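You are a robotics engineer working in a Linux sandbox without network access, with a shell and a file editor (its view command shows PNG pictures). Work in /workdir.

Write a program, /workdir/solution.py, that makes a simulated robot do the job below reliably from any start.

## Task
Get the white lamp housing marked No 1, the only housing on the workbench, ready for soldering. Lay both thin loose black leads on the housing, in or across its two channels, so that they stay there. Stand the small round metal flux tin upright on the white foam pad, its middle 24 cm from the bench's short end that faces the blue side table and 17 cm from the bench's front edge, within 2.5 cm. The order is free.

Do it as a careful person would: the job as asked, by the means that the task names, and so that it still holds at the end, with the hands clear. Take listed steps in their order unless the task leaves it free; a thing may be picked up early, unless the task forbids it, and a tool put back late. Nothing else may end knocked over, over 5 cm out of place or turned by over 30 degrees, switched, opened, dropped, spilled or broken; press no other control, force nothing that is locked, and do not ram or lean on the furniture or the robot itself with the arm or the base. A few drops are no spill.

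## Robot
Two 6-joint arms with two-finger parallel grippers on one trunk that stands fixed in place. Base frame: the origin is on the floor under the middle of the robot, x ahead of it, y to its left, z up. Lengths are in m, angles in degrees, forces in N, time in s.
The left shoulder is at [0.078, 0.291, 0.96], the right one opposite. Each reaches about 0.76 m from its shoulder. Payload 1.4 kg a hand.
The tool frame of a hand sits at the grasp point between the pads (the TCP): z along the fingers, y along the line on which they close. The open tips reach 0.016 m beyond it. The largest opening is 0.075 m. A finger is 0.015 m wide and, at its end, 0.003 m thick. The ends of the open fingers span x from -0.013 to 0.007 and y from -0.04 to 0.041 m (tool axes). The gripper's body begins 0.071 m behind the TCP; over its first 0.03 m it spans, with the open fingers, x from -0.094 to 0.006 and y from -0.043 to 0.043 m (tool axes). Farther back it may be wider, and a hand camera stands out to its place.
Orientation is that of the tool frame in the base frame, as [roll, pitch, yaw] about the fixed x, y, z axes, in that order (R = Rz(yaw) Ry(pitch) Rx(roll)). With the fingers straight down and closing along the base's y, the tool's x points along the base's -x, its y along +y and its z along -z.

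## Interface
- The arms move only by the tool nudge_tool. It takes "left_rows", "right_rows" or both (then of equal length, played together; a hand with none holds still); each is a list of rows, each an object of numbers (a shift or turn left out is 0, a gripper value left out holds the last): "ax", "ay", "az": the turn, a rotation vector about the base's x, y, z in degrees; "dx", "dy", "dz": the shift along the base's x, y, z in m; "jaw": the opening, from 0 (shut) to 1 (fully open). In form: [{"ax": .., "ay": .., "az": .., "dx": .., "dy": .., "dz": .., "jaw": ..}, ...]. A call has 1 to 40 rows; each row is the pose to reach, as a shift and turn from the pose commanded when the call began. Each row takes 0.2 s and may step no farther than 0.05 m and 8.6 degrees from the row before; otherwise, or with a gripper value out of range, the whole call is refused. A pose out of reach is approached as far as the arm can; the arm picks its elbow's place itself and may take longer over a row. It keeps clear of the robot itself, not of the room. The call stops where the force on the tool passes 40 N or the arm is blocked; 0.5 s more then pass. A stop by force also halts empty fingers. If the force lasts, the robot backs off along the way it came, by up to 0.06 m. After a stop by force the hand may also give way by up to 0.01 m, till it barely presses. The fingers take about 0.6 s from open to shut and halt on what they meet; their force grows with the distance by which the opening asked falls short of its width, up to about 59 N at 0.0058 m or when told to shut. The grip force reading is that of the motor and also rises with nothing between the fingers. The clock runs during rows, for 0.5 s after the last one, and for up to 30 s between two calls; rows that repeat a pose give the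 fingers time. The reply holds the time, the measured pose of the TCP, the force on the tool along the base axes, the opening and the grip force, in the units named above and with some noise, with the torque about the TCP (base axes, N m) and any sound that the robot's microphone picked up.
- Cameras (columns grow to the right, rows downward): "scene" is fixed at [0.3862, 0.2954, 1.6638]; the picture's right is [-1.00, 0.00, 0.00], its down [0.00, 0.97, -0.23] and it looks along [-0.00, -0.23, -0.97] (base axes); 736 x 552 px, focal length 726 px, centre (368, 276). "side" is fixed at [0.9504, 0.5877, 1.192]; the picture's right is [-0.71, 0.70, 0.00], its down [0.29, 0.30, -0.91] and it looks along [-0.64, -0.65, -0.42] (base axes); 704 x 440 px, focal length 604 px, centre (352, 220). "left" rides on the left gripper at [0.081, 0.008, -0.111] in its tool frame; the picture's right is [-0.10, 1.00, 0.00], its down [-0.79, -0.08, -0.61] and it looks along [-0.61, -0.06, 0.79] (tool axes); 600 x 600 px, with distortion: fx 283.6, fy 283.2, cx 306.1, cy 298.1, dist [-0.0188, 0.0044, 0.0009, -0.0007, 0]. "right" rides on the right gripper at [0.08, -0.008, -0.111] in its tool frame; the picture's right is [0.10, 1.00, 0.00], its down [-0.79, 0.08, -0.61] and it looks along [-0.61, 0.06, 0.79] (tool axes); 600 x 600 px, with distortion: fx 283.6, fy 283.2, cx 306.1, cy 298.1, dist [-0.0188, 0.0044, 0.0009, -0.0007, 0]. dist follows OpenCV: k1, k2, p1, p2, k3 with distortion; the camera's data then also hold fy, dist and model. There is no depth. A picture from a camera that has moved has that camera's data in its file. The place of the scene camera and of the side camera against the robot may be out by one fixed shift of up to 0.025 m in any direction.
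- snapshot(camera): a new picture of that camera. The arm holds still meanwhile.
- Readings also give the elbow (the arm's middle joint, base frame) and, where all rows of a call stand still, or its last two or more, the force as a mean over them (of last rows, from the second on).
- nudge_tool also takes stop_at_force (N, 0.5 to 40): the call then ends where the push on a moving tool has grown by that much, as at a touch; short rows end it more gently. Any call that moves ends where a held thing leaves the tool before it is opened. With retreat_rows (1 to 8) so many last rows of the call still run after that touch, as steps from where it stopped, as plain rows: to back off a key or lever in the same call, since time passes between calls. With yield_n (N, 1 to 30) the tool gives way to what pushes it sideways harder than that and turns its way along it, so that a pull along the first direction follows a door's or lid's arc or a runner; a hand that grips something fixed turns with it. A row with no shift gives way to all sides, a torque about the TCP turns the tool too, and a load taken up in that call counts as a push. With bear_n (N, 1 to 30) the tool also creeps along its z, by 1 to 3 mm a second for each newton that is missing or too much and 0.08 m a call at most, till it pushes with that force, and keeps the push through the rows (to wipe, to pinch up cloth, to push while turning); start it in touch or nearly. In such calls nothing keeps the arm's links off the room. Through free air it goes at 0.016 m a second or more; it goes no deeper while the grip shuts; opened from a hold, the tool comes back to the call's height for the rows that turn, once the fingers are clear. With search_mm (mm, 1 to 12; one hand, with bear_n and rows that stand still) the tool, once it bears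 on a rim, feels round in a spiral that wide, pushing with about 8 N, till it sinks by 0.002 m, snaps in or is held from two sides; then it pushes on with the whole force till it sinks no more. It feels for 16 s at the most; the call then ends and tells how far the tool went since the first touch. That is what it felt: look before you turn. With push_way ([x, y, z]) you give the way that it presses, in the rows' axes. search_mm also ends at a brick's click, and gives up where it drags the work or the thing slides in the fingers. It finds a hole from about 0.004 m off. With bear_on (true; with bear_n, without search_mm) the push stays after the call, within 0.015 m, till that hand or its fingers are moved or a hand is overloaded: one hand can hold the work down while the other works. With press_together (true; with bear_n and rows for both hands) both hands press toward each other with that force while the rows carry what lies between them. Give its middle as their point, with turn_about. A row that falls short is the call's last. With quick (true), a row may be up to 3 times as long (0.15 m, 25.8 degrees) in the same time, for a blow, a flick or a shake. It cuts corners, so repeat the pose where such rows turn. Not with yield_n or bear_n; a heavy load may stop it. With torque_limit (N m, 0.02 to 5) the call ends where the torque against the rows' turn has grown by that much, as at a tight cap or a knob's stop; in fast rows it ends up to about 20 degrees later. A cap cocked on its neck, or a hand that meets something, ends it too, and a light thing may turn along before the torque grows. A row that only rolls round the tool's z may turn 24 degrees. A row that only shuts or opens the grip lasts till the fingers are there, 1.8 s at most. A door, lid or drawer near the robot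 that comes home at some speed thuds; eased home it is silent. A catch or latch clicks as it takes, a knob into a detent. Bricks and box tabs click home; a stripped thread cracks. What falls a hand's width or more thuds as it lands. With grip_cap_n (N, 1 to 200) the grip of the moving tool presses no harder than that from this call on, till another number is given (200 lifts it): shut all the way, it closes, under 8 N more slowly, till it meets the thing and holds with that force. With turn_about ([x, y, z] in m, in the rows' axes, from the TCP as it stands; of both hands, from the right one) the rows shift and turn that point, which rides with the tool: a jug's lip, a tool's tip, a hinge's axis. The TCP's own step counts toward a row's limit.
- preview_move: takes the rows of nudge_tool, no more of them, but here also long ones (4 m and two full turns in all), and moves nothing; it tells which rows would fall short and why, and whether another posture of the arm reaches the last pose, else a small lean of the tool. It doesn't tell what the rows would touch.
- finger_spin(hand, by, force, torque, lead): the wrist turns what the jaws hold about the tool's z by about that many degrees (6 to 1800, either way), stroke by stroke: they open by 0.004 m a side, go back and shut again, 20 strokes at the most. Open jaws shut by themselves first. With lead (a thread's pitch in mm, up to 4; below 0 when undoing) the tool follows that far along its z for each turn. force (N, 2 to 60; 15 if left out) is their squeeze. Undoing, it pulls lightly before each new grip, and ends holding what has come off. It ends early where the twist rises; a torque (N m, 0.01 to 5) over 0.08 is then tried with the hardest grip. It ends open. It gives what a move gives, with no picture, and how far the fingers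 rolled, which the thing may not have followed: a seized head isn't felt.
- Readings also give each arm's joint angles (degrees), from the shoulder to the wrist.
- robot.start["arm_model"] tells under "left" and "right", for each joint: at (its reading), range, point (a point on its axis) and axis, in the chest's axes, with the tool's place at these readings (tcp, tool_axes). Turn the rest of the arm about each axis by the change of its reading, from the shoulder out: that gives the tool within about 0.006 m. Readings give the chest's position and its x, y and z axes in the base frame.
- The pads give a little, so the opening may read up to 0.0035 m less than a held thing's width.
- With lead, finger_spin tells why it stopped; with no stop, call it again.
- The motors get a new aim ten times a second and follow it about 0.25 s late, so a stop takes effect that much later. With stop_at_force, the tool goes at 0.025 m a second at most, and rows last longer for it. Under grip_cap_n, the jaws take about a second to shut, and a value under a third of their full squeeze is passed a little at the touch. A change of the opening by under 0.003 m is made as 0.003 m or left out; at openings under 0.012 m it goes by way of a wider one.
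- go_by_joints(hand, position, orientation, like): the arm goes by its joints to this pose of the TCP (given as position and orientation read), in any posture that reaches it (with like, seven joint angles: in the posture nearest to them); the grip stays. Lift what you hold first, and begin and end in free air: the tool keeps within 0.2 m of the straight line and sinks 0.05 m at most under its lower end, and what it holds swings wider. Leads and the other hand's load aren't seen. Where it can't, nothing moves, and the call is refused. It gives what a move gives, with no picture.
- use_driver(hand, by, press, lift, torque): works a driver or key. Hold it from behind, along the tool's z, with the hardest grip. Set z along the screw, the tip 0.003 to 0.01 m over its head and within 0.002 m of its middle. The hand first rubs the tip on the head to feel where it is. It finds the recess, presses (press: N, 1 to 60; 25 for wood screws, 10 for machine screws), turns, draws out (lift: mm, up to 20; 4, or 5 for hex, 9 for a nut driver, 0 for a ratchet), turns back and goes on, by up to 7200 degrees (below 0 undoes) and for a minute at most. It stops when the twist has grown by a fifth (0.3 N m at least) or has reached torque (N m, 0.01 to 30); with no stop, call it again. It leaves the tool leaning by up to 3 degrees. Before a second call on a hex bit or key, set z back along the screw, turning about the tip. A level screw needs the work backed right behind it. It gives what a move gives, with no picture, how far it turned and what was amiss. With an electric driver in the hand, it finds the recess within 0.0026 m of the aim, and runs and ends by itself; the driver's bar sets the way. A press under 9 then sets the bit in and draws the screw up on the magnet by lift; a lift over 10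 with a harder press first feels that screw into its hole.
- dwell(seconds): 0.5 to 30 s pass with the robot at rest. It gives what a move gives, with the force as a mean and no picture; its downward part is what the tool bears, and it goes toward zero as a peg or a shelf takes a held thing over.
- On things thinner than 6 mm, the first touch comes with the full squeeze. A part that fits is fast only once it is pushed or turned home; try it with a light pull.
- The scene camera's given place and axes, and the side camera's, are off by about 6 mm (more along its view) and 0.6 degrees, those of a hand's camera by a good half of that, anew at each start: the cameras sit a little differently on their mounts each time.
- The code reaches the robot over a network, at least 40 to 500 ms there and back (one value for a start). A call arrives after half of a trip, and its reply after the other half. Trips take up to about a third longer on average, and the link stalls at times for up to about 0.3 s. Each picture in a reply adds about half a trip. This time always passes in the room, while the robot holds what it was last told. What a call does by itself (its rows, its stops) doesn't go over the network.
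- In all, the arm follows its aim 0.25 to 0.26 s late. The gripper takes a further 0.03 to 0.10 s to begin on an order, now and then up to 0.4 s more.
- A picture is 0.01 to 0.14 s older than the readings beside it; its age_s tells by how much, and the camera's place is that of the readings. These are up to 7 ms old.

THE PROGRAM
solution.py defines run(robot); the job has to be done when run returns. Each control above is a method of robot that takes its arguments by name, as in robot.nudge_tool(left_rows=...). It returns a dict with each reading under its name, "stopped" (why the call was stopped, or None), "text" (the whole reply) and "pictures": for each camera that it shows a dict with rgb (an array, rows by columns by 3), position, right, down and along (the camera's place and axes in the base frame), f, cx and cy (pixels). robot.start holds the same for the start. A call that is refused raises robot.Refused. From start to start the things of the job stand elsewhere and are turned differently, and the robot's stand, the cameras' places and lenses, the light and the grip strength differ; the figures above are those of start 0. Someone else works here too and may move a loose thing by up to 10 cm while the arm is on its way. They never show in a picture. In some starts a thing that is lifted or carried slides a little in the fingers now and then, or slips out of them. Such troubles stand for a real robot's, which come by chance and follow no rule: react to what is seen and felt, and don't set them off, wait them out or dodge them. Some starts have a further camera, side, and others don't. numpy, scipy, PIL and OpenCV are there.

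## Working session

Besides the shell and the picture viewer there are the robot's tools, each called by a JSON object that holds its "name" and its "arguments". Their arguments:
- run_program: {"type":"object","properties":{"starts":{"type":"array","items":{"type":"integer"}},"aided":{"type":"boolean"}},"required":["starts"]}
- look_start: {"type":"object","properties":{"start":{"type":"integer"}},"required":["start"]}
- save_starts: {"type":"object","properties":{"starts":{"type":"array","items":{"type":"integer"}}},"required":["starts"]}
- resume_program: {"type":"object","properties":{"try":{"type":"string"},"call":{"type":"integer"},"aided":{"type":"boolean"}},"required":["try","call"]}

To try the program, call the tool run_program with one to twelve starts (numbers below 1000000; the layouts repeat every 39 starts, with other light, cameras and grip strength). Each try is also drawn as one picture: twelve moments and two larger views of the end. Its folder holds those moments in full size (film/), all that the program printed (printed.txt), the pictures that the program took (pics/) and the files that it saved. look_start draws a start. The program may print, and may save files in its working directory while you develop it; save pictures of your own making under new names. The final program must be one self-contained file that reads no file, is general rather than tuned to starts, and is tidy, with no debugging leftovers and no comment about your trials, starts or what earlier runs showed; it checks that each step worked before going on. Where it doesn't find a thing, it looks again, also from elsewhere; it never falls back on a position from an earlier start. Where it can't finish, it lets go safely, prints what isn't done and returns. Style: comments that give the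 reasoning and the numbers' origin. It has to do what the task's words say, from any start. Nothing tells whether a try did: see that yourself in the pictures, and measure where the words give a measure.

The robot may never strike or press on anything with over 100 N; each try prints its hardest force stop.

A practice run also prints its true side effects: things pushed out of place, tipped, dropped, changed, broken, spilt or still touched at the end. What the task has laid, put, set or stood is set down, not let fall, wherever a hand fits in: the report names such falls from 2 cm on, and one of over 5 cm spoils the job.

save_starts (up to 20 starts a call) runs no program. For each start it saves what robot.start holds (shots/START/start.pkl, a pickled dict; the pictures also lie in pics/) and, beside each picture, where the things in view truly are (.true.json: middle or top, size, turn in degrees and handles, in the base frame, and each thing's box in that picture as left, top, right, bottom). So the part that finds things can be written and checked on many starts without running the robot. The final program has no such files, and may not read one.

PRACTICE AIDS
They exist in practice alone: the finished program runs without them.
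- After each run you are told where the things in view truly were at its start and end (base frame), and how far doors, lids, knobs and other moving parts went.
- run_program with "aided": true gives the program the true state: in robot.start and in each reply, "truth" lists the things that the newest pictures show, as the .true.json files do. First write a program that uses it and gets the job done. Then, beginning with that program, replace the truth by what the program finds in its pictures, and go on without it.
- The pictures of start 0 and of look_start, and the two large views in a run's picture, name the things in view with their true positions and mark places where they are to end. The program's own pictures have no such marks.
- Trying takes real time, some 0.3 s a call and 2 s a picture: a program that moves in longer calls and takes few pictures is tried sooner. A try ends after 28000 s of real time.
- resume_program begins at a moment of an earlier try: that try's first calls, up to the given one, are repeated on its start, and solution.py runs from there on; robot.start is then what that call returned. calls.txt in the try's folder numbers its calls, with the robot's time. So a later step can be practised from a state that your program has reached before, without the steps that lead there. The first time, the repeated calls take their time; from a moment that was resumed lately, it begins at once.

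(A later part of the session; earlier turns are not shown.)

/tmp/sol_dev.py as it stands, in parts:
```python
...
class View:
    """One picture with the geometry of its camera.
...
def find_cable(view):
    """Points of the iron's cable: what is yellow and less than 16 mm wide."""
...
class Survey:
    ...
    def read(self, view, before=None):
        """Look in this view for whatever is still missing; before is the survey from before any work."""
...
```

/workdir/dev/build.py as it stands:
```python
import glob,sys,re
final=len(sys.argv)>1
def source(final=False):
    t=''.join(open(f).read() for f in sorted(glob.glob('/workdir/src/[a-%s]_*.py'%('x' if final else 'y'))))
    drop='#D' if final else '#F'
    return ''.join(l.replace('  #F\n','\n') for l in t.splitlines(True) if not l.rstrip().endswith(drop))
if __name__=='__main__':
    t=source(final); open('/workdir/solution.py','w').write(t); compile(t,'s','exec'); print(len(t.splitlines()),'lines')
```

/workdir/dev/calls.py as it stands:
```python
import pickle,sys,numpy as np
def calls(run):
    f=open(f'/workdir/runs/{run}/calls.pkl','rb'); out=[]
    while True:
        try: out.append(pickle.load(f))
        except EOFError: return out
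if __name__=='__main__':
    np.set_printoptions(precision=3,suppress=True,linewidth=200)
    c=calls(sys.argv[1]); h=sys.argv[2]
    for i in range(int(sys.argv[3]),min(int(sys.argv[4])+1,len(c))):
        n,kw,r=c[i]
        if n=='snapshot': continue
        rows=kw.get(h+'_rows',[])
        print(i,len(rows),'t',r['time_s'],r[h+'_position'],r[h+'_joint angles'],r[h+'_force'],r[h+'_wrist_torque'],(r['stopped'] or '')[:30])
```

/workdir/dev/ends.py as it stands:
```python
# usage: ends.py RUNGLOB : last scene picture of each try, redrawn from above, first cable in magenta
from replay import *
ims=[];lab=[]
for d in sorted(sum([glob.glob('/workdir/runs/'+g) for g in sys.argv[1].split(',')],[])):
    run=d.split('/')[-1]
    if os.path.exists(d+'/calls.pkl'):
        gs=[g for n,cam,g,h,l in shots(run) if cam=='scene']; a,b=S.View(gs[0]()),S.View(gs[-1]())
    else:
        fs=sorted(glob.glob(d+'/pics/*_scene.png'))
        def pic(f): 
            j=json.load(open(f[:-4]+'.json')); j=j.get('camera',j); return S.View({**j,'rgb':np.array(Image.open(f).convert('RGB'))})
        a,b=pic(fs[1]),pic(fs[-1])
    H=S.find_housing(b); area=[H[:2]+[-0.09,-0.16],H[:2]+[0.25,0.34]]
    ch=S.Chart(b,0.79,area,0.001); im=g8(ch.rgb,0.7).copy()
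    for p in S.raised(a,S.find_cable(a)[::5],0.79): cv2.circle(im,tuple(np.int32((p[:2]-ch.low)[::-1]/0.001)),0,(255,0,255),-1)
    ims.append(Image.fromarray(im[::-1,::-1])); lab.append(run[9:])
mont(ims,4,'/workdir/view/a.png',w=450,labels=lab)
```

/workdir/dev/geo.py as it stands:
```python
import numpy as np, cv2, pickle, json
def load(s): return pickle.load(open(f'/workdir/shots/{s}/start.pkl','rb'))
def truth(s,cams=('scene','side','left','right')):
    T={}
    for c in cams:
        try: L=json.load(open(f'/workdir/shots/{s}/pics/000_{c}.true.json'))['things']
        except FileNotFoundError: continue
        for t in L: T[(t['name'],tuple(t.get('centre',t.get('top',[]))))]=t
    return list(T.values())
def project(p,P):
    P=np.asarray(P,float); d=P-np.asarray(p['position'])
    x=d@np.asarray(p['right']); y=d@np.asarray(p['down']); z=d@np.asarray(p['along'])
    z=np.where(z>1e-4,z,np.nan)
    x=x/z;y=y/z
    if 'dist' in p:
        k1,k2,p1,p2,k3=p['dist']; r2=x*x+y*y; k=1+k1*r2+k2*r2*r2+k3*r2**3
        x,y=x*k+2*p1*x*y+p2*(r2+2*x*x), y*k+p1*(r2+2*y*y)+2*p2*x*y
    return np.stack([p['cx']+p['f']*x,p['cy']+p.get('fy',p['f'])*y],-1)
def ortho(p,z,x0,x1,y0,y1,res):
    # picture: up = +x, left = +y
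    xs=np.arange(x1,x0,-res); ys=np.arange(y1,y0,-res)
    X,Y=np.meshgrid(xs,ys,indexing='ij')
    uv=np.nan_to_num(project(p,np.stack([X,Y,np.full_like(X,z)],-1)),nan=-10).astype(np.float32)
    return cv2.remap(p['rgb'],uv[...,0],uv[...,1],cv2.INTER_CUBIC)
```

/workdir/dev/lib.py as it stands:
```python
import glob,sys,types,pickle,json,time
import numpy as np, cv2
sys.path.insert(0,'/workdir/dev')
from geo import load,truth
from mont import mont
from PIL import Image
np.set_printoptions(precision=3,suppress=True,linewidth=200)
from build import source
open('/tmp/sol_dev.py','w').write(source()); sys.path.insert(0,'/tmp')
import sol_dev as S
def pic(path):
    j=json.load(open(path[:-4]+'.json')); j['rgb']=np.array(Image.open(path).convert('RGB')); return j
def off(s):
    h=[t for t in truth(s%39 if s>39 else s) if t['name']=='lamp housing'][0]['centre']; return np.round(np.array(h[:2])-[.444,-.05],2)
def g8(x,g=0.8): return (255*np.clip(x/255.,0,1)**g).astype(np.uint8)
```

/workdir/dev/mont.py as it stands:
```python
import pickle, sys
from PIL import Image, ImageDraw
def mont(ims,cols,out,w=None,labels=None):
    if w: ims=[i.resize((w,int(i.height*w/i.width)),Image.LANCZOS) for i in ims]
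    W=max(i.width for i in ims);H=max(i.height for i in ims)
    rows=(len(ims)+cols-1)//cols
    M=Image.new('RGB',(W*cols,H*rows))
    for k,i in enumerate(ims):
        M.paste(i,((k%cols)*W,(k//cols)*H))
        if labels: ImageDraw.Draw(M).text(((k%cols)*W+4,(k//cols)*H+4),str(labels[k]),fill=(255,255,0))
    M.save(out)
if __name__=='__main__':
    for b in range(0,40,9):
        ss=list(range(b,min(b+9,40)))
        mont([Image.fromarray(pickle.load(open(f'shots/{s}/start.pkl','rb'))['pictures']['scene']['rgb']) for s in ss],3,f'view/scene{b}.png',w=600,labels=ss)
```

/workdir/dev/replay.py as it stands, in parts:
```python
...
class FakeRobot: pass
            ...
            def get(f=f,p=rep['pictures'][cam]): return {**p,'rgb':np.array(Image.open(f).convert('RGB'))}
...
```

View /workdir/view/a.png

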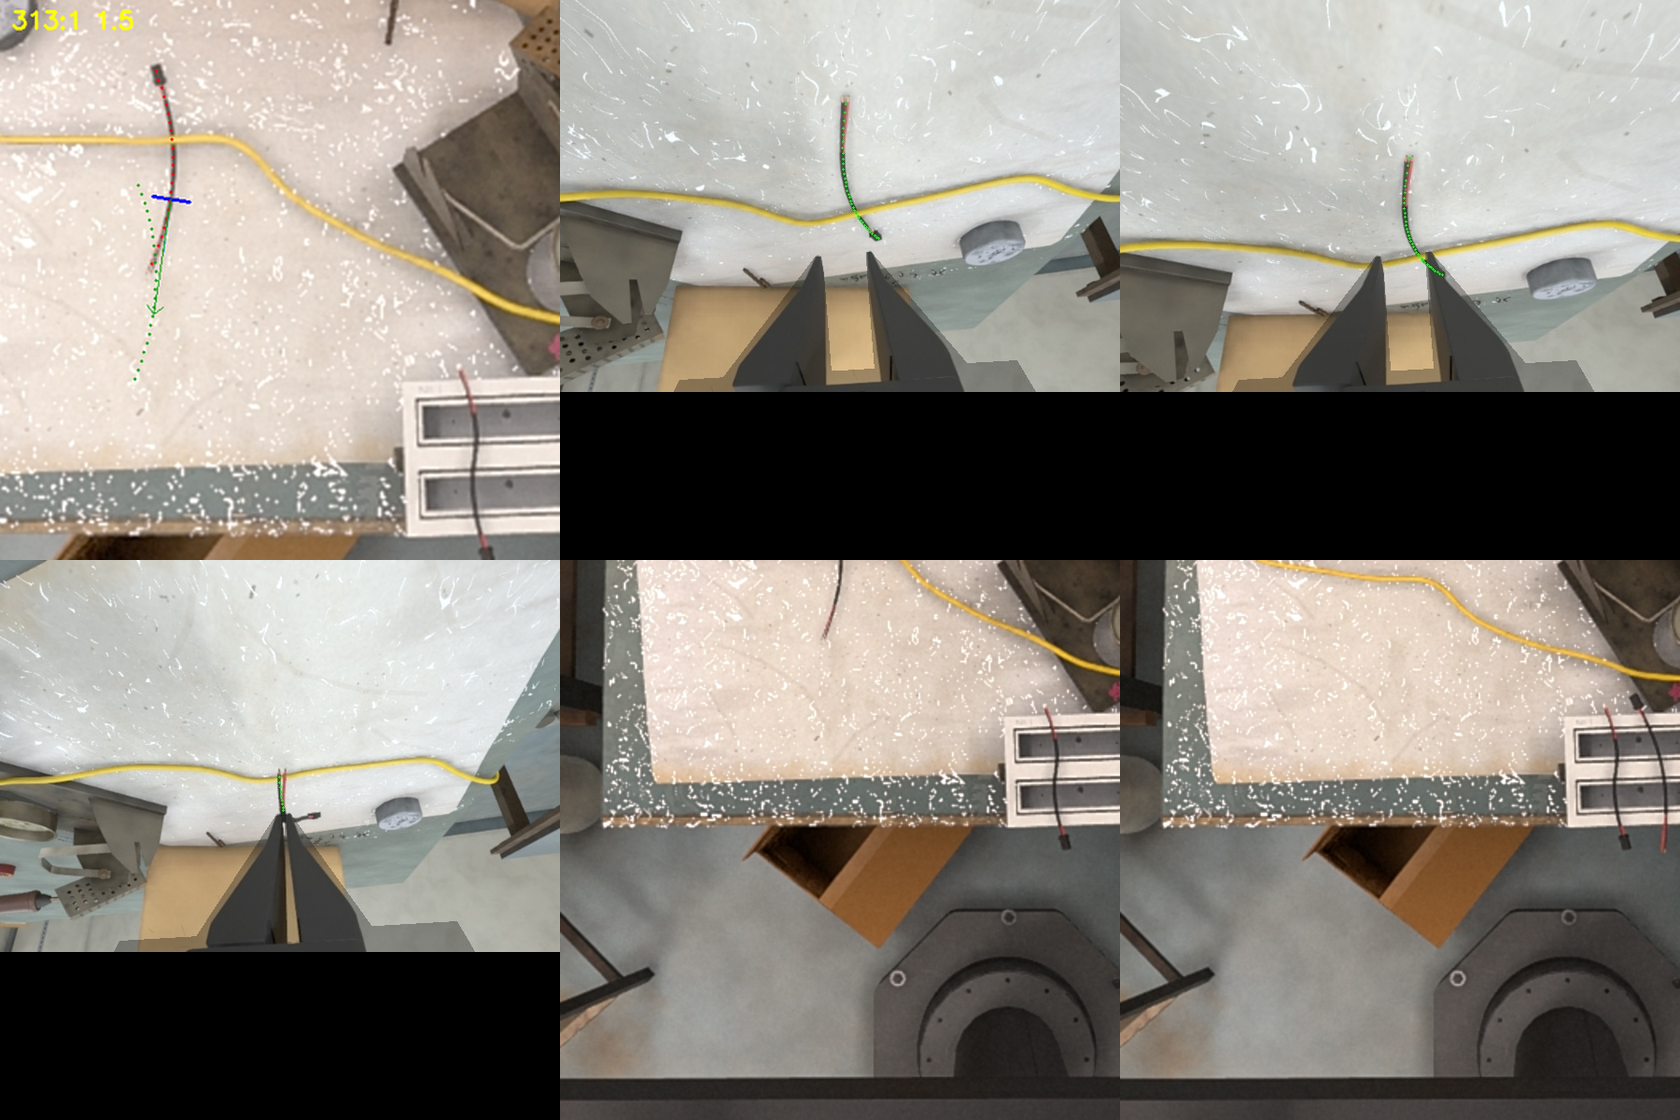

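```bash
cd /workdir/dev; cat > cable.py <<'E'
# usage: cable.py RUNGLOBS : largest shift of the cable between the first and last scene picture
from replay import *
from scipy.spatial import cKDTree
for d in sorted(sum([glob.glob('/workdir/runs/'+g) for g in sys.argv[1].split(',')],[])):
    fs=sorted(glob.glob(d+'/pics/*_scene.png'))
    if len(fs)<4: continue
    def pic(f):
        j=json.load(open(f[:-4]+'.json')); j=j.get('camera',j); return S.View({**j,'rgb':np.array(Image.open(f).convert('RGB'))})
    a,b=(S.find_cable(pic(f)) for f in (fs[1],fs[-1]))
    dist=cKDTree(a).query(b)[0]; n=int(d.split('start')[1])
    m=np.percentile(dist,95)
    W='W' if os.path.exists(d+'/log.txt') and 'way out' in open(d+'/log.txt').read() else ''
    if m>0.006 or W: print(d.split('/')[-1],'layout',n%39,W,'%.0f mm'%(1000*m))
E
python3 cable.py '01[3-9]_*,02*_*'
```

```text
016_start102 layout 24  10 mm
018_start118 layout 1  44 mm
019_start121 layout 4 W 2 mm
019_start124 layout 7 W 0 mm
019_start132 layout 15 W 10 mm
019_start134 layout 17 W 0 mm
019_start138 layout 21 W 2 mm
019_start141 layout 24 W 2 mm
019_start157 layout 1 W 23 mm
021_start207 layout 12 W 0 mm
021_start210 layout 15 W 10 mm
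021_start212 layout 17 W 0 mm
022_start216 layout 21 W 0 mm
022_start219 layout 24 W 13 mm
022_start220 layout 25  16 mm
022_start222 layout 27  13 mm
022_start223 layout 28 W 2 mm
022_start224 layout 29  7 mm
022_start225 layout 30 W 4 mm
023_start230 layout 35 W 0 mm
023_start235 layout 1 W 21 mm
024_start238 layout 4 W 0 mm
024_start241 layout 7 W 0 mm
024_start242 layout 8 W 0 mm
024_start245 layout 11 W 0 mm
024_start246 layout 12 W 0 mm
024_start247 layout 13 W 0 mm
026_start223 layout 28 W 2 mm
026_start241 layout 7 W 0 mm
027_start313 layout 1 W 33 mm
027_start316 layout 4 W 0 mm
027_start319 layout 7 W 1 mm
```

```bash
cd /workdir; python3 dev/build.py final; grep -n -E "\bD\b[.(]|#D|#F|open\(|imwrite|pickle" solution.py; python3 -m pyflakes solution.py 2>&1 | head; python3 - <<'E'
import ast,builtins
t=open('/workdir/solution.py').read(); m=ast.parse(t)
defs=[n.name for n in ast.walk(m) if isinstance(n,(ast.FunctionDef,ast.ClassDef))]+[x.id for n in m.body if isinstance(n,ast.Assign) for x in ast.walk(n.targets[0]) if isinstance(x,ast.Name)]
used={n.id for n in ast.walk(m) if isinstance(n,ast.Name) and isinstance(n.ctx,ast.Load)}|{n.attr for n in ast.walk(m) if isinstance(n,ast.Attribute)}
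print('unused:',[d for d in defs if d not in used])
E
md5sum solution.py
```

```text
1544 lines
python3.13: No module named pyflakes
unused: ['__init__', '__init__', '__init__', '__init__', '__init__', '__init__', '__init__']
2d0fdb64dd006396bf9b87e23d3e187c  solution.py
```

{"name": "run_program", "arguments": {"starts": [324,325,326,327,328,329,330,331,332,333,334,335]}}

```text
start 324: the program ran to its end; ended at 222 s after 134 calls; force stops 0; side effects: none; picture: runs/028_start324/film.png
truly, at the start (base frame, m): connector lead middle [0.497, 0.137, 0.766], turned -145.0 degrees; lamp housing middle [0.394, 0.0, 0.786], turned -88.0 degrees; connector lead middle [0.483, 0.237, 0.764], turned -74.0 degrees; flux tin middle [0.532, -0.059, 0.783], turned -70.0 degrees; white foam pad top [0.51, 0.26, 0.762], turned -90.0 degrees; led strip middle [0.393, -0.18, 0.761], turned -90.0 degrees; led strip middle [0.428, -0.172, 0.762], turned -91.0 degrees; led strip middle [0.437, -0.167, 0.766], turned -90.0 degrees; led strip middle [0.442, -0.146, 0.761], turned 87.0 degrees; led strip middle [0.402, -0.21, 0.763], turned 94.0 degrees; led strip middle [0.428, -0.198, 0.766], turned -90.0 degrees; led strip middle [0.411, -0.211, 0.764], turned -88.0 degrees; led strip middle [0.453, -0.171, 0.763], turned 89.0 degrees; led strip middle [0.466, -0.169, 0.761], turned -90.0 degrees; led strip middle [0.468, -0.181, 0.765], turned 106.0 degrees; led strip middle [0.476, -0.166, 0.763], turned -92.0 degrees
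truly, at the end (base frame, m): connector lead middle [0.378, 0.024, 0.811], turned -149.0 degrees; lamp housing middle [0.394, 0.0, 0.786], turned -88.0 degrees; connector lead middle [0.395, -0.026, 0.809], turned 2.0 degrees; flux tin middle [0.518, 0.21, 0.773], turned -74.0 degrees; white foam pad top [0.51, 0.26, 0.762], turned -90.0 degrees; board offcut middle [0.399, -0.401, 0.761], turned 173.0 degrees; board offcut middle [0.431, -0.437, 0.761], turned -124.0 degrees; board offcut middle [0.422, -0.419, 0.761], turned -96.0 degrees; insulation scrap middle [0.442, -0.388, 0.761], turned -122.0 degrees; led strip panel middle [0.486, -0.536, 0.761], turned -95.0 degrees; tip thermometer middle [0.455, -0.695, 0.775], turned -90.0 degrees; board offcut middle [0.423, -0.323, 0.761], turned -176.0 degrees; wire stripper handle middle [0.447, -0.339, 0.765], turned to -0.0 degrees (shut 38.0, open 0.0); insulation scrap middle [0.432, -0.312, 0.761], turned -83.0 degrees; insulation scrap middle [0.424, -0.303, 0.761], turned -92.0 degrees; insulation scrap middle [0.409, -0.288, 0.761], turned -107.0 degrees
truly, parts that move: wire stripper handle turns from 38 (shut) to 0 (open) degrees: -0 at the start, -0 to -0 on the way, -0 at the end; housing carton front flap turns from 0 (shut) to 130 (open) degrees: -0 at the start, -0 to -0 on the way, -0 at the end
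Setback: the lead is held too near its end
Setback: the lead is held too near its end
Done: both leads lie on the housing and the tin stands at its place.

start 325: the program ran to its end; ended at 149 s after 81 calls; force stops 0; side effects: none; picture: runs/028_start325/film.png
truly, at the start (base frame, m): connector lead middle [0.54, 0.079, 0.767], turned -152.0 degrees; lamp housing middle [0.444, -0.05, 0.786], turned -88.0 degrees; connector lead middle [0.573, 0.18, 0.764], turned -137.0 degrees; flux tin middle [0.582, -0.109, 0.783], turned -70.0 degrees; white foam pad top [0.56, 0.21, 0.762], turned -90.0 degrees; led strip middle [0.443, -0.23, 0.761], turned -90.0 degrees; led strip middle [0.452, -0.26, 0.763], turned 94.0 degrees; led strip middle [0.478, -0.222, 0.762], turned -91.0 degrees; led strip middle [0.487, -0.217, 0.766], turned -90.0 degrees; led strip middle [0.461, -0.261, 0.764], turned -88.0 degrees; led strip middle [0.492, -0.196, 0.761], turned 87.0 degrees; led strip middle [0.478, -0.248, 0.766], turned -90.0 degrees; led strip middle [0.503, -0.222, 0.763], turned 89.0 degrees; led strip middle [0.516, -0.219, 0.761], turned -90.0 degrees; led strip middle [0.518, -0.231, 0.765], turned 106.0 degrees; led strip middle [0.526, -0.216, 0.763], turned -92.0 degrees
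truly, at the end (base frame, m): connector lead middle [0.431, -0.03, 0.814], turned -153.0 degrees; lamp housing middle [0.444, -0.05, 0.786], turned -88.0 degrees; connector lead middle [0.445, -0.064, 0.811], turned 180.0 degrees; flux tin middle [0.558, 0.169, 0.773], turned -61.0 degrees; white foam pad top [0.56, 0.21, 0.762], turned -90.0 degrees; board offcut middle [0.449, -0.451, 0.761], turned 173.0 degrees; board offcut middle [0.472, -0.469, 0.761], turned -96.0 degrees; board offcut middle [0.481, -0.487, 0.761], turned -124.0 degrees; board offcut middle [0.473, -0.373, 0.761], turned -176.0 degrees; wire stripper handle middle [0.497, -0.389, 0.765], turned to -0.0 degrees (shut 38.0, open 0.0); insulation scrap middle [0.459, -0.338, 0.761], turned -107.0 degrees; led strip panel middle [0.536, -0.586, 0.761], turned -95.0 degrees; insulation scrap middle [0.474, -0.353, 0.761], turned -92.0 degrees; insulation scrap middle [0.478, -0.346, 0.761], turned -70.0 degrees; tip thermometer middle [0.505, -0.745, 0.775], turned -90.0 degrees; insulation scrap middle [0.505, -0.358, 0.761], turned -58.0 degrees
truly, parts that move: wire stripper handle turns from 38 (shut) to 0 (open) degrees: -0 at the start, -0 to -0 on the way, -0 at the end
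Done: both leads lie on the housing and the tin stands at its place.

start 326: the program ran to its end; ended at 183 s after 101 calls; force stops 0; side effects: none; picture: runs/028_start326/film.png
truly, at the start (base frame, m): connector lead middle [0.585, 0.147, 0.767], turned 35.0 degrees; lamp housing middle [0.494, -0.05, 0.786], turned -88.0 degrees; connector lead middle [0.541, 0.254, 0.764], turned 165.0 degrees; flux tin middle [0.632, -0.109, 0.783], turned -70.0 degrees; white foam pad top [0.61, 0.21, 0.762], turned -90.0 degrees; led strip middle [0.493, -0.23, 0.761], turned -90.0 degrees; soldering iron plug middle [0.509, 0.2, 0.665], turned -90.0 degrees; led strip middle [0.502, -0.26, 0.763], turned 94.0 degrees; led strip middle [0.528, -0.222, 0.762], turned -91.0 degrees; led strip middle [0.537, -0.217, 0.766], turned -90.0 degrees; led strip middle [0.542, -0.196, 0.761], turned 87.0 degrees; led strip middle [0.511, -0.261, 0.764], turned -88.0 degrees; led strip middle [0.528, -0.248, 0.766], turned -90.0 degrees; led strip middle [0.553, -0.222, 0.763], turned 89.0 degrees; led strip middle [0.566, -0.219, 0.761], turned -90.0 degrees; led strip middle [0.568, -0.231, 0.765], turned 106.0 degrees
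truly, at the end (base frame, m): connector lead middle [0.494, -0.03, 0.813], turned 32.0 degrees; lamp housing middle [0.494, -0.05, 0.786], turned -88.0 degrees; connector lead middle [0.499, -0.065, 0.811], turned -178.0 degrees; flux tin middle [0.612, 0.147, 0.773], turned -83.0 degrees; white foam pad top [0.61, 0.21, 0.762], turned -90.0 degrees; board offcut middle [0.499, -0.451, 0.761], turned 173.0 degrees; board offcut middle [0.522, -0.469, 0.761], turned -96.0 degrees; board offcut middle [0.531, -0.487, 0.761], turned -124.0 degrees; board offcut middle [0.523, -0.373, 0.761], turned -176.0 degrees; insulation scrap middle [0.509, -0.338, 0.761], turned -107.0 degrees; wire stripper handle middle [0.547, -0.389, 0.765], turned to -0.0 degrees (shut 38.0, open 0.0)
truly, parts that move: wire stripper handle turns from 38 (shut) to 0 (open) degrees: -0 at the start, -0 to -0 on the way, -0 at the end; housing carton front flap turns from 0 (shut) to 130 (open) degrees: -0 at the start, -0 to -0 on the way, -0 at the end
Done: both leads lie on the housing and the tin stands at its place.

start 327: the program ran to its end; ended at 183 s after 104 calls; force stops 0; side effects: none; picture: runs/028_start327/film.png
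truly, at the start (base frame, m): connector lead middle [0.53, 0.199, 0.767], turned -57.0 degrees; lamp housing middle [0.494, 0.0, 0.786], turned -88.0 degrees; connector lead middle [0.695, 0.221, 0.764], turned 44.0 degrees; flux tin middle [0.632, -0.059, 0.783], turned -70.0 degrees; white foam pad top [0.61, 0.26, 0.762], turned -90.0 degrees; led strip middle [0.493, -0.18, 0.761], turned -90.0 degrees; led strip middle [0.502, -0.21, 0.763], turned 94.0 degrees; led strip middle [0.528, -0.172, 0.762], turned -91.0 degrees; led strip middle [0.511, -0.211, 0.764], turned -88.0 degrees; led strip middle [0.537, -0.167, 0.766], turned -90.0 degrees; led strip middle [0.542, -0.146, 0.761], turned 87.0 degrees; led strip middle [0.528, -0.198, 0.766], turned -90.0 degrees; led strip middle [0.553, -0.172, 0.763], turned 89.0 degrees; led strip middle [0.566, -0.169, 0.761], turned -90.0 degrees; led strip middle [0.568, -0.181, 0.765], turned 106.0 degrees; led strip middle [0.576, -0.166, 0.763], turned -92.0 degrees
truly, at the end (base frame, m): connector lead middle [0.483, 0.021, 0.808], turned 32.0 degrees; lamp housing middle [0.494, 0.0, 0.786], turned -88.0 degrees; connector lead middle [0.505, -0.033, 0.811], turned 0.0 degrees; flux tin middle [0.615, 0.222, 0.773], turned -103.0 degrees; white foam pad top [0.61, 0.26, 0.762], turned -90.0 degrees; board offcut middle [0.499, -0.401, 0.761], turned 173.0 degrees; board offcut middle [0.522, -0.419, 0.761], turned -96.0 degrees; board offcut middle [0.531, -0.437, 0.761], turned -124.0 degrees; tip thermometer middle [0.555, -0.695, 0.775], turned -90.0 degrees; led strip panel middle [0.586, -0.536, 0.761], turned -95.0 degrees; board offcut middle [0.523, -0.323, 0.761], turned -176.0 degrees
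truly, parts that move: housing carton front flap turns from 0 (shut) to 130 (open) degrees: -0 at the start, -0 to -0 on the way, -0 at the end
Done: both leads lie on the housing and the tin stands at its place.

start 328: the program ran to its end; ended at 224 s after 100 calls; force stops 0; side effects: none; picture: runs/028_start328/film.png
truly, at the start (base frame, m): connector lead middle [0.544, 0.078, 0.767], turned -1.0 degrees; lamp housing middle [0.494, -0.05, 0.786], turned -88.0 degrees; connector lead middle [0.543, 0.143, 0.764], turned 19.0 degrees; flux tin middle [0.632, -0.109, 0.783], turned -70.0 degrees; white foam pad top [0.61, 0.21, 0.762], turned -90.0 degrees; led strip middle [0.493, -0.23, 0.761], turned -90.0 degrees; led strip middle [0.528, -0.222, 0.762], turned -91.0 degrees; led strip middle [0.502, -0.26, 0.763], turned 94.0 degrees; led strip middle [0.542, -0.196, 0.761], turned 87.0 degrees; led strip middle [0.537, -0.217, 0.766], turned -90.0 degrees; led strip middle [0.511, -0.261, 0.764], turned -88.0 degrees; led strip middle [0.528, -0.248, 0.766], turned -90.0 degrees; led strip middle [0.553, -0.221, 0.763], turned 89.0 degrees; led strip middle [0.566, -0.219, 0.761], turned -90.0 degrees; led strip middle [0.568, -0.231, 0.765], turned 106.0 degrees; led strip middle [0.576, -0.216, 0.763], turned -92.0 degrees
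truly, at the end (base frame, m): connector lead middle [0.492, -0.034, 0.812], turned 28.0 degrees; lamp housing middle [0.495, -0.053, 0.786], turned -89.0 degrees; connector lead middle [0.501, -0.09, 0.811], turned -14.0 degrees; flux tin middle [0.613, 0.166, 0.773], turned -84.0 degrees; white foam pad top [0.61, 0.21, 0.762], turned -90.0 degrees; board offcut middle [0.499, -0.451, 0.761], turned 173.0 degrees; board offcut middle [0.522, -0.469, 0.761], turned -96.0 degrees; board offcut middle [0.531, -0.487, 0.761], turned -124.0 degrees; board offcut middle [0.523, -0.373, 0.761], turned -176.0 degrees; insulation scrap middle [0.509, -0.338, 0.761], turned -107.0 degrees; wire stripper handle middle [0.547, -0.389, 0.765], turned to -0.0 degrees (shut 38.0, open 0.0); insulation scrap middle [0.524, -0.353, 0.761], turned -92.0 degrees; insulation scrap middle [0.528, -0.346, 0.761], turned -70.0 degrees; led strip panel middle [0.586, -0.586, 0.761], turned -95.0 degrees
truly, parts that move: wire stripper handle turns from 38 (shut) to 0 (open) degrees: -0 at the start, -0 to -0 on the way, -0 at the end; housing carton front flap turns from 0 (shut) to 130 (open) degrees: -0 at the start, -0 to -0 on the way, -0 at the end
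Done: both leads lie on the housing and the tin stands at its place.

start 329: the program ran to its end; ended at 160 s after 84 calls; force stops 0; side effects: none; picture: runs/028_start329/film.png
truly, at the start (base frame, m): connector lead middle [0.527, 0.128, 0.767], turned 148.0 degrees; lamp housing middle [0.444, -0.05, 0.786], turned -88.0 degrees; connector lead middle [0.638, 0.155, 0.769], turned 105.0 degrees; flux tin middle [0.582, -0.109, 0.783], turned -70.0 degrees; white foam pad top [0.56, 0.21, 0.762], turned -90.0 degrees; led strip middle [0.443, -0.23, 0.761], turned -90.0 degrees; led strip middle [0.478, -0.222, 0.762], turned -91.0 degrees; led strip middle [0.487, -0.217, 0.766], turned -90.0 degrees; led strip middle [0.452, -0.26, 0.763], turned 94.0 degrees; led strip middle [0.492, -0.196, 0.761], turned 87.0 degrees; led strip middle [0.461, -0.261, 0.764], turned -88.0 degrees; led strip middle [0.478, -0.248, 0.766], turned -90.0 degrees; led strip middle [0.503, -0.222, 0.763], turned 89.0 degrees; led strip middle [0.516, -0.219, 0.761], turned -90.0 degrees; led strip middle [0.518, -0.231, 0.765], turned 106.0 degrees; led strip middle [0.526, -0.216, 0.763], turned -92.0 degrees
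truly, at the end (base frame, m): connector lead middle [0.435, -0.037, 0.812], turned -154.0 degrees; lamp housing middle [0.444, -0.05, 0.786], turned -88.0 degrees; connector lead middle [0.451, -0.06, 0.811], turned -171.0 degrees; flux tin middle [0.561, 0.161, 0.773], turned -69.0 degrees; white foam pad top [0.56, 0.21, 0.762], turned -90.0 degrees; board offcut middle [0.449, -0.451, 0.761], turned 173.0 degrees; board offcut middle [0.472, -0.469, 0.761], turned -96.0 degrees; board offcut middle [0.481, -0.487, 0.761], turned -124.0 degrees; board offcut middle [0.473, -0.373, 0.761], turned -176.0 degrees; wire stripper handle middle [0.497, -0.389, 0.765], turned to -0.0 degrees (shut 38.0, open 0.0); insulation scrap middle [0.459, -0.338, 0.761], turned -107.0 degrees; led strip panel middle [0.536, -0.586, 0.761], turned -95.0 degrees; insulation scrap middle [0.478, -0.346, 0.761], turned -70.0 degrees; tip thermometer middle [0.505, -0.745, 0.775], turned -90.0 degrees; led strip middle [0.452, -0.26, 0.763], turned 94.0 degrees; led strip middle [0.461, -0.261, 0.764], turned -88.0 degrees
truly, parts that move: wire stripper handle turns from 38 (shut) to 0 (open) degrees: -0 at the start, -0 to -0 on the way, -0 at the end; soldering iron switch turns from -11 (shut) to 11 (open) degrees: 11 at the start, 11 to 11 on the way, 11 at the end; housing carton front flap turns from 0 (shut) to 130 (open) degrees: -0 at the start, -0 to -0 on the way, -0 at the end
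Done: both leads lie on the housing and the tin stands at its place.

start 330: the program ran to its end; ended at 184 s after 101 calls; force stops 0; side effects: none; picture: runs/028_start330/film.png
truly, at the start (base frame, m): connector lead middle [0.551, 0.096, 0.767], turned 20.0 degrees; lamp housing middle [0.444, -0.05, 0.786], turned -88.0 degrees; connector lead middle [0.539, 0.205, 0.764], turned 125.0 degrees; flux tin middle [0.582, -0.109, 0.783], turned -70.0 degrees; white foam pad top [0.56, 0.21, 0.762], turned -90.0 degrees; soldering iron plug middle [0.459, 0.2, 0.665], turned -90.0 degrees; led strip middle [0.443, -0.23, 0.761], turned -90.0 degrees; led strip middle [0.492, -0.196, 0.761], turned 87.0 degrees; led strip middle [0.478, -0.222, 0.762], turned -91.0 degrees; led strip middle [0.487, -0.217, 0.766], turned -90.0 degrees; led strip middle [0.452, -0.26, 0.763], turned 94.0 degrees; led strip middle [0.461, -0.261, 0.764], turned -88.0 degrees; led strip middle [0.478, -0.248, 0.766], turned -90.0 degrees; led strip middle [0.503, -0.222, 0.763], turned 89.0 degrees; led strip middle [0.516, -0.219, 0.761], turned -90.0 degrees; led strip middle [0.518, -0.231, 0.765], turned 106.0 degrees
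truly, at the end (base frame, m): connector lead middle [0.438, -0.028, 0.81], turned 31.0 degrees; lamp housing middle [0.444, -0.05, 0.786], turned -88.0 degrees; connector lead middle [0.441, -0.06, 0.81], turned -170.0 degrees; flux tin middle [0.568, 0.169, 0.773], turned -81.0 degrees; white foam pad top [0.56, 0.21, 0.762], turned -90.0 degrees; board offcut middle [0.449, -0.451, 0.761], turned 173.0 degrees; board offcut middle [0.472, -0.469, 0.761], turned -96.0 degrees; board offcut middle [0.481, -0.487, 0.761], turned -124.0 degrees; board offcut middle [0.473, -0.373, 0.761], turned -176.0 degrees; wire stripper handle middle [0.497, -0.389, 0.765], turned to -0.0 degrees (shut 38.0, open 0.0); insulation scrap middle [0.459, -0.338, 0.761], turned -107.0 degrees; led strip panel middle [0.536, -0.586, 0.761], turned -95.0 degrees; insulation scrap middle [0.478, -0.346, 0.761], turned -70.0 degrees; tip thermometer middle [0.505, -0.745, 0.775], turned -90.0 degrees; led strip middle [0.452, -0.26, 0.763], turned 94.0 degrees; led strip middle [0.461, -0.261, 0.764], turned -88.0 degrees
truly, parts that move: wire stripper handle turns from 38 (shut) to 0 (open) degrees: -0 at the start, -0 to -0 on the way, -0 at the end; housing carton front flap turns from 0 (shut) to 130 (open) degrees: -0 at the start, -0 to -0 on the way, -0 at the end
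Done: both leads lie on the housing and the tin stands at its place.

start 331: the program ran to its end; ended at 151 s after 81 calls; force stops 0; side effects: none; picture: runs/028_start331/film.png
truly, at the start (base frame, m): connector lead middle [0.447, 0.258, 0.767], turned -18.0 degrees; lamp housing middle [0.394, 0.0, 0.786], turned -88.0 degrees; connector lead middle [0.505, 0.165, 0.764], turned -175.0 degrees; flux tin middle [0.532, -0.059, 0.783], turned -70.0 degrees; white foam pad top [0.51, 0.26, 0.762], turned -90.0 degrees; led strip middle [0.393, -0.18, 0.761], turned -90.0 degrees; led strip middle [0.442, -0.146, 0.761], turned 87.0 degrees; led strip middle [0.428, -0.172, 0.762], turned -91.0 degrees; led strip middle [0.437, -0.167, 0.766], turned -90.0 degrees; led strip middle [0.402, -0.21, 0.763], turned 94.0 degrees; led strip middle [0.428, -0.198, 0.766], turned -90.0 degrees; led strip middle [0.411, -0.211, 0.764], turned -88.0 degrees; led strip middle [0.453, -0.172, 0.763], turned 89.0 degrees; led strip middle [0.466, -0.169, 0.761], turned -90.0 degrees; led strip middle [0.476, -0.166, 0.763], turned -92.0 degrees; led strip middle [0.468, -0.181, 0.765], turned 106.0 degrees
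truly, at the end (base frame, m): connector lead middle [0.386, 0.022, 0.809], turned 31.0 degrees; lamp housing middle [0.394, 0.0, 0.786], turned -88.0 degrees; connector lead middle [0.388, -0.009, 0.81], turned -171.0 degrees; flux tin middle [0.505, 0.215, 0.773], turned -84.0 degrees; white foam pad top [0.51, 0.26, 0.762], turned -90.0 degrees; board offcut middle [0.399, -0.401, 0.761], turned 173.0 degrees; board offcut middle [0.431, -0.437, 0.761], turned -124.0 degrees; board offcut middle [0.422, -0.419, 0.761], turned -96.0 degrees; tip thermometer middle [0.455, -0.695, 0.775], turned -90.0 degrees; led strip panel middle [0.486, -0.536, 0.761], turned -95.0 degrees; insulation scrap middle [0.442, -0.388, 0.761], turned -122.0 degrees; insulation scrap middle [0.395, -0.33, 0.761], turned -178.0 degrees; insulation scrap middle [0.416, -0.317, 0.761], turned -170.0 degrees; board offcut middle [0.423, -0.323, 0.761], turned -176.0 degrees; wire stripper handle middle [0.447, -0.339, 0.765], turned to -0.0 degrees (shut 38.0, open 0.0); insulation scrap middle [0.432, -0.312, 0.761], turned -83.0 degrees
truly, parts that move: wire stripper handle turns from 38 (shut) to 0 (open) degrees: -0 at the start, -0 to -0 on the way, -0 at the end
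Done: both leads lie on the housing and the tin stands at its place.

start 332: the program ran to its end; ended at 158 s after 81 calls; force stops 0; side effects: none; picture: runs/028_start332/film.png
truly, at the start (base frame, m): connector lead middle [0.549, 0.185, 0.767], turned -167.0 degrees; lamp housing middle [0.444, 0.0, 0.786], turned -88.0 degrees; connector lead middle [0.539, 0.286, 0.764], turned -163.0 degrees; flux tin middle [0.582, -0.059, 0.783], turned -70.0 degrees; white foam pad top [0.56, 0.26, 0.762], turned -90.0 degrees; led strip middle [0.443, -0.18, 0.761], turned -90.0 degrees; led strip middle [0.452, -0.21, 0.763], turned 94.0 degrees; led strip middle [0.478, -0.172, 0.762], turned -91.0 degrees; led strip middle [0.487, -0.167, 0.766], turned -90.0 degrees; led strip middle [0.492, -0.146, 0.761], turned 87.0 degrees; led strip middle [0.461, -0.211, 0.764], turned -88.0 degrees; led strip middle [0.478, -0.198, 0.766], turned -90.0 degrees; led strip middle [0.503, -0.172, 0.763], turned 89.0 degrees; led strip middle [0.516, -0.169, 0.761], turned -90.0 degrees; led strip middle [0.518, -0.181, 0.765], turned 106.0 degrees; led strip middle [0.526, -0.166, 0.763], turned -92.0 degrees
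truly, at the end (base frame, m): connector lead middle [0.431, -0.018, 0.811], turned -156.0 degrees; lamp housing middle [0.444, 0.0, 0.786], turned -88.0 degrees; connector lead middle [0.441, 0.029, 0.81], turned -173.0 degrees; flux tin middle [0.57, 0.213, 0.773], turned -68.0 degrees; white foam pad top [0.56, 0.26, 0.762], turned -90.0 degrees; board offcut middle [0.449, -0.401, 0.761], turned 173.0 degrees; board offcut middle [0.472, -0.419, 0.761], turned -96.0 degrees; board offcut middle [0.481, -0.437, 0.761], turned -124.0 degrees; tip thermometer middle [0.505, -0.695, 0.775], turned -90.0 degrees; insulation scrap middle [0.445, -0.33, 0.761], turned -178.0 degrees; insulation scrap middle [0.492, -0.388, 0.761], turned -122.0 degrees; led strip panel middle [0.536, -0.536, 0.761], turned -95.0 degrees; insulation scrap middle [0.466, -0.317, 0.761], turned -170.0 degrees; board offcut middle [0.473, -0.323, 0.761], turned -176.0 degrees; wire stripper handle middle [0.497, -0.339, 0.765], turned to -0.0 degrees (shut 38.0, open 0.0); insulation scrap middle [0.482, -0.312, 0.761], turned -83.0 degrees
truly, parts that move: wire stripper handle turns from 38 (shut) to 0 (open) degrees: -0 at the start, -0 to -0 on the way, -0 at the end; housing carton front flap turns from 0 (shut) to 130 (open) degrees: -0 at the start, -0 to -0 on the way, -0 at the end
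Done: both leads lie on the housing and the tin stands at its place.

start 333: the program ran to its end; ended at 162 s after 82 calls; force stops 0; side effects: none; picture: runs/028_start333/film.png
truly, at the start (base frame, m): connector lead middle [0.586, 0.087, 0.767], turned -155.0 degrees; lamp housing middle [0.444, -0.05, 0.786], turned -88.0 degrees; connector lead middle [0.509, 0.164, 0.764], turned -180.0 degrees; flux tin middle [0.582, -0.109, 0.783], turned -70.0 degrees; white foam pad top [0.56, 0.21, 0.762], turned -90.0 degrees; led strip middle [0.443, -0.23, 0.761], turned -90.0 degrees; led strip middle [0.478, -0.222, 0.762], turned -91.0 degrees; led strip middle [0.452, -0.26, 0.763], turned 94.0 degrees; led strip middle [0.487, -0.217, 0.766], turned -90.0 degrees; led strip middle [0.492, -0.196, 0.761], turned 87.0 degrees; led strip middle [0.461, -0.261, 0.764], turned -88.0 degrees; led strip middle [0.478, -0.248, 0.766], turned -90.0 degrees; led strip middle [0.503, -0.222, 0.763], turned 89.0 degrees; led strip middle [0.516, -0.219, 0.761], turned -90.0 degrees; led strip middle [0.518, -0.231, 0.765], turned 106.0 degrees; led strip middle [0.526, -0.216, 0.763], turned -92.0 degrees
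truly, at the end (base frame, m): connector lead middle [0.433, -0.07, 0.812], turned -153.0 degrees; lamp housing middle [0.444, -0.05, 0.786], turned -88.0 degrees; connector lead middle [0.438, -0.02, 0.81], turned -171.0 degrees; flux tin middle [0.565, 0.157, 0.773], turned -74.0 degrees; white foam pad top [0.56, 0.21, 0.762], turned -90.0 degrees; board offcut middle [0.449, -0.451, 0.761], turned 173.0 degrees; board offcut middle [0.472, -0.469, 0.761], turned -96.0 degrees; board offcut middle [0.481, -0.487, 0.761], turned -124.0 degrees; board offcut middle [0.473, -0.373, 0.761], turned -176.0 degrees; wire stripper handle middle [0.497, -0.389, 0.765], turned to -0.0 degrees (shut 38.0, open 0.0); insulation scrap middle [0.459, -0.338, 0.761], turned -107.0 degrees; led strip panel middle [0.536, -0.586, 0.761], turned -95.0 degrees; insulation scrap middle [0.478, -0.346, 0.761], turned -70.0 degrees; tip thermometer middle [0.505, -0.745, 0.775], turned -90.0 degrees; led strip middle [0.452, -0.26, 0.763], turned 94.0 degrees; led strip middle [0.461, -0.261, 0.764], turned -88.0 degrees
truly, parts that move: wire stripper handle turns from 38 (shut) to 0 (open) degrees: -0 at the start, -0 to -0 on the way, -0 at the end
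Done: both leads lie on the housing and the tin stands at its place.

start 334: the program ran to its end; ended at 185 s after 100 calls; force stops 0; side effects: none; picture: runs/028_start334/film.png
truly, at the start (base frame, m): connector lead middle [0.58, 0.117, 0.767], turned 42.0 degrees; lamp housing middle [0.494, -0.05, 0.786], turned -88.0 degrees; connector lead middle [0.546, 0.265, 0.764], turned -49.0 degrees; flux tin middle [0.632, -0.109, 0.783], turned -70.0 degrees; white foam pad top [0.61, 0.21, 0.762], turned -90.0 degrees; soldering iron plug middle [0.509, 0.2, 0.665], turned -90.0 degrees; led strip middle [0.493, -0.23, 0.761], turned -90.0 degrees; led strip middle [0.502, -0.26, 0.763], turned 94.0 degrees; led strip middle [0.528, -0.222, 0.762], turned -91.0 degrees; led strip middle [0.511, -0.261, 0.764], turned -88.0 degrees; led strip middle [0.537, -0.217, 0.766], turned -90.0 degrees; led strip middle [0.542, -0.196, 0.761], turned 87.0 degrees; led strip middle [0.528, -0.248, 0.766], turned -90.0 degrees; led strip middle [0.553, -0.222, 0.763], turned 89.0 degrees; led strip middle [0.566, -0.219, 0.761], turned -90.0 degrees; led strip middle [0.568, -0.231, 0.765], turned 106.0 degrees
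truly, at the end (base frame, m): connector lead middle [0.49, -0.032, 0.81], turned 28.0 degrees; lamp housing middle [0.494, -0.051, 0.786], turned -88.0 degrees; connector lead middle [0.494, -0.084, 0.81], turned -14.0 degrees; flux tin middle [0.613, 0.167, 0.773], turned -102.0 degrees; white foam pad top [0.61, 0.21, 0.762], turned -90.0 degrees; board offcut middle [0.499, -0.451, 0.761], turned 173.0 degrees; board offcut middle [0.522, -0.469, 0.761], turned -96.0 degrees; board offcut middle [0.531, -0.487, 0.761], turned -124.0 degrees; board offcut middle [0.523, -0.373, 0.761], turned -176.0 degrees; insulation scrap middle [0.509, -0.338, 0.761], turned -107.0 degrees; wire stripper handle middle [0.547, -0.389, 0.765], turned to -0.0 degrees (shut 38.0, open 0.0); led strip panel middle [0.586, -0.586, 0.761], turned -95.0 degrees
truly, parts that move: wire stripper handle turns from 38 (shut) to 0 (open) degrees: -0 at the start, -0 to -0 on the way, -0 at the end; housing carton front flap turns from 0 (shut) to 130 (open) degrees: -0 at the start, -0 to -0 on the way, -0 at the end
Done: both leads lie on the housing and the tin stands at its place.

start 335: the program ran to its end; ended at 237 s after 119 calls; force stops 0; side effects: none; picture: runs/028_start335/film.png
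truly, at the start (base frame, m): connector lead middle [0.535, 0.031, 0.766], turned 8.0 degrees; lamp housing middle [0.494, -0.1, 0.786], turned -88.0 degrees; connector lead middle [0.63, 0.162, 0.764], turned -120.0 degrees; flux tin middle [0.632, -0.159, 0.783], turned -70.0 degrees; white foam pad top [0.61, 0.16, 0.762], turned -90.0 degrees; led strip middle [0.493, -0.28, 0.761], turned -90.0 degrees; led strip middle [0.502, -0.31, 0.763], turned 94.0 degrees; led strip middle [0.528, -0.272, 0.762], turned -91.0 degrees; led strip middle [0.537, -0.267, 0.766], turned -90.0 degrees; led strip middle [0.511, -0.311, 0.764], turned -88.0 degrees; led strip middle [0.542, -0.246, 0.761], turned 87.0 degrees; led strip middle [0.528, -0.298, 0.766], turned -90.0 degrees; led strip middle [0.552, -0.272, 0.763], turned 89.0 degrees; led strip middle [0.566, -0.269, 0.761], turned -90.0 degrees; led strip middle [0.568, -0.281, 0.765], turned 106.0 degrees; led strip middle [0.576, -0.266, 0.763], turned -92.0 degrees
truly, at the end (base frame, m): connector lead middle [0.49, -0.079, 0.81], turned 34.0 degrees; lamp housing middle [0.494, -0.1, 0.786], turned -88.0 degrees; connector lead middle [0.501, -0.11, 0.811], turned -174.0 degrees; flux tin middle [0.613, 0.116, 0.773], turned -54.0 degrees; white foam pad top [0.61, 0.16, 0.762], turned -90.0 degrees; board offcut middle [0.499, -0.501, 0.761], turned 173.0 degrees; board offcut middle [0.522, -0.519, 0.761], turned -96.0 degrees; board offcut middle [0.531, -0.537, 0.761], turned -124.0 degrees; board offcut middle [0.523, -0.423, 0.761], turned -176.0 degrees; wire stripper handle middle [0.547, -0.439, 0.765], turned to -0.0 degrees (shut 38.0, open 0.0)
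truly, parts that move: wire stripper handle turns from 38 (shut) to 0 (open) degrees: -0 at the start, -0 to -0 on the way, -0 at the end; housing carton front flap turns from 0 (shut) to 130 (open) degrees: -0 at the start, -0 to -0 on the way, -0 at the end
Setback: the thing slipped from the fingers
Done: both leads lie on the housing and the tin stands at its place.
```

```bash
cd /workdir/dev; python3 ends.py '028_*'; python3 cable.py '028_*'; ls ../runs/028_start324/pics | grep png | tr '\n' ' '; echo; ls ../runs/028_start335/pics | grep png | tr '\n' ' '; head -20 ../runs/028_start324/calls.txt
```

```text
028_start327 layout 15  14 mm
000_left.png 000_right.png 000_scene.png 000_side.png 004_left.png 005_right.png 006_scene.png 009_left.png 012_scene.png 013_scene.png 016_left.png 018_left.png 029_left.png 044_scene.png 047_left.png 049_left.png 062_left.png 078_scene.png 081_left.png 083_left.png 094_left.png 097_left.png 108_scene.png 111_left.png 113_left.png 123_left.png 125_left.png 137_scene.png 140_right.png 142_right.png 144_right.png 159_scene.png 
000_left.png 000_right.png 000_scene.png 000_side.png 004_left.png 005_right.png 006_scene.png 009_left.png 012_scene.png 013_scene.png 016_left.png 018_left.png 029_left.png 031_left.png 045_scene.png 048_left.png 050_left.png 062_left.png 065_left.png 077_scene.png 080_right.png 083_right.png 085_right.png 102_scene.png 105_left.png 107_left.png 110_left.png 121_scene.png 123_left.png 126_left.png 128_left.png 144_scene.png 1 3.3 s nudge_tool
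2 7.3 s nudge_tool
3 7.5 s snapshot
4 7.7 s snapshot
5 8.0 s snapshot
6 13.8 s nudge_tool
7 13.9 s snapshot
8 19.3 s nudge_tool
9 19.4 s snapshot
10 20.3 s snapshot
11 31.1 s nudge_tool
12 31.2 s snapshot
13 32.7 s nudge_tool
14 32.8 s snapshot
15 33.7 s nudge_tool
16 34.5 s nudge_tool
17 35.3 s nudge_tool
18 36.1 s nudge_tool
19 36.9 s nudge_tool
20 37.9 s nudge_tool
```

View /workdir/view/a.png

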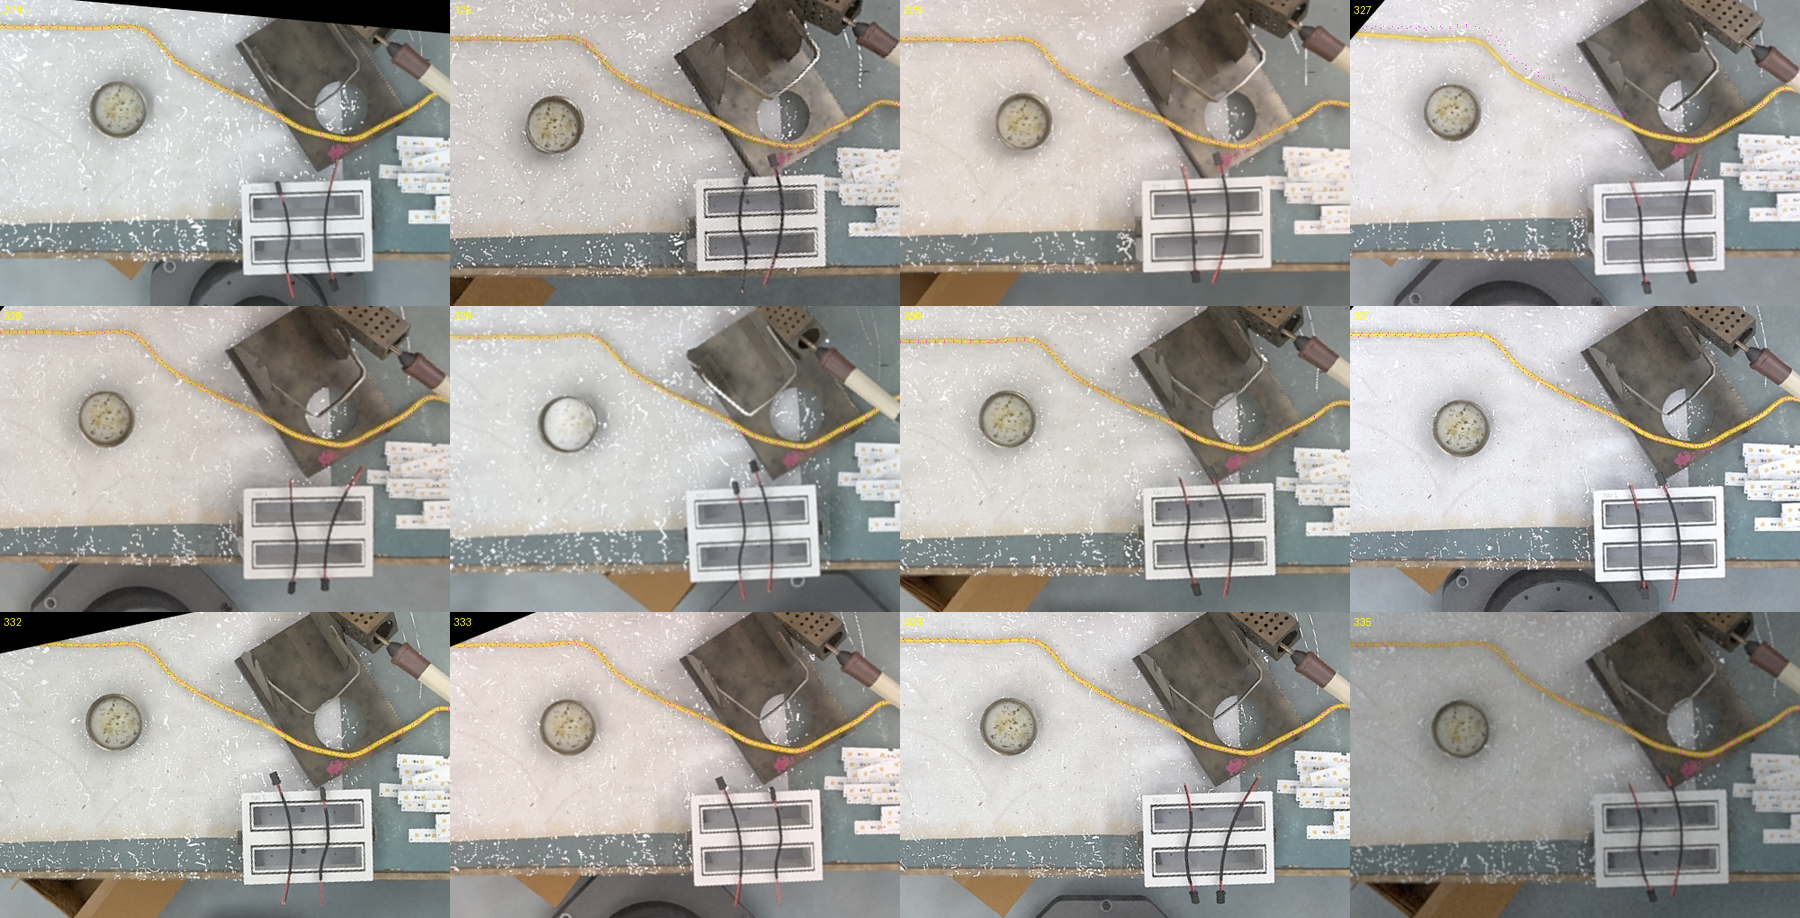

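```bash
cd /workdir/dev; python3 - <<'E'
from lib import *
d='/workdir/runs/028_start324/pics/'
ims=[Image.open(d+f+'_left.png').crop((100,0,500,400)) for f in ['018','029','049','062','083','094']]
e='/workdir/runs/028_start335/pics/'
ims+=[Image.open(e+f+'_scene.png').crop((130,60,560,490)) for f in ['102','121']]
mont(ims,4,'/workdir/view/a.png',w=420)
E
```

```text
(no output)
```

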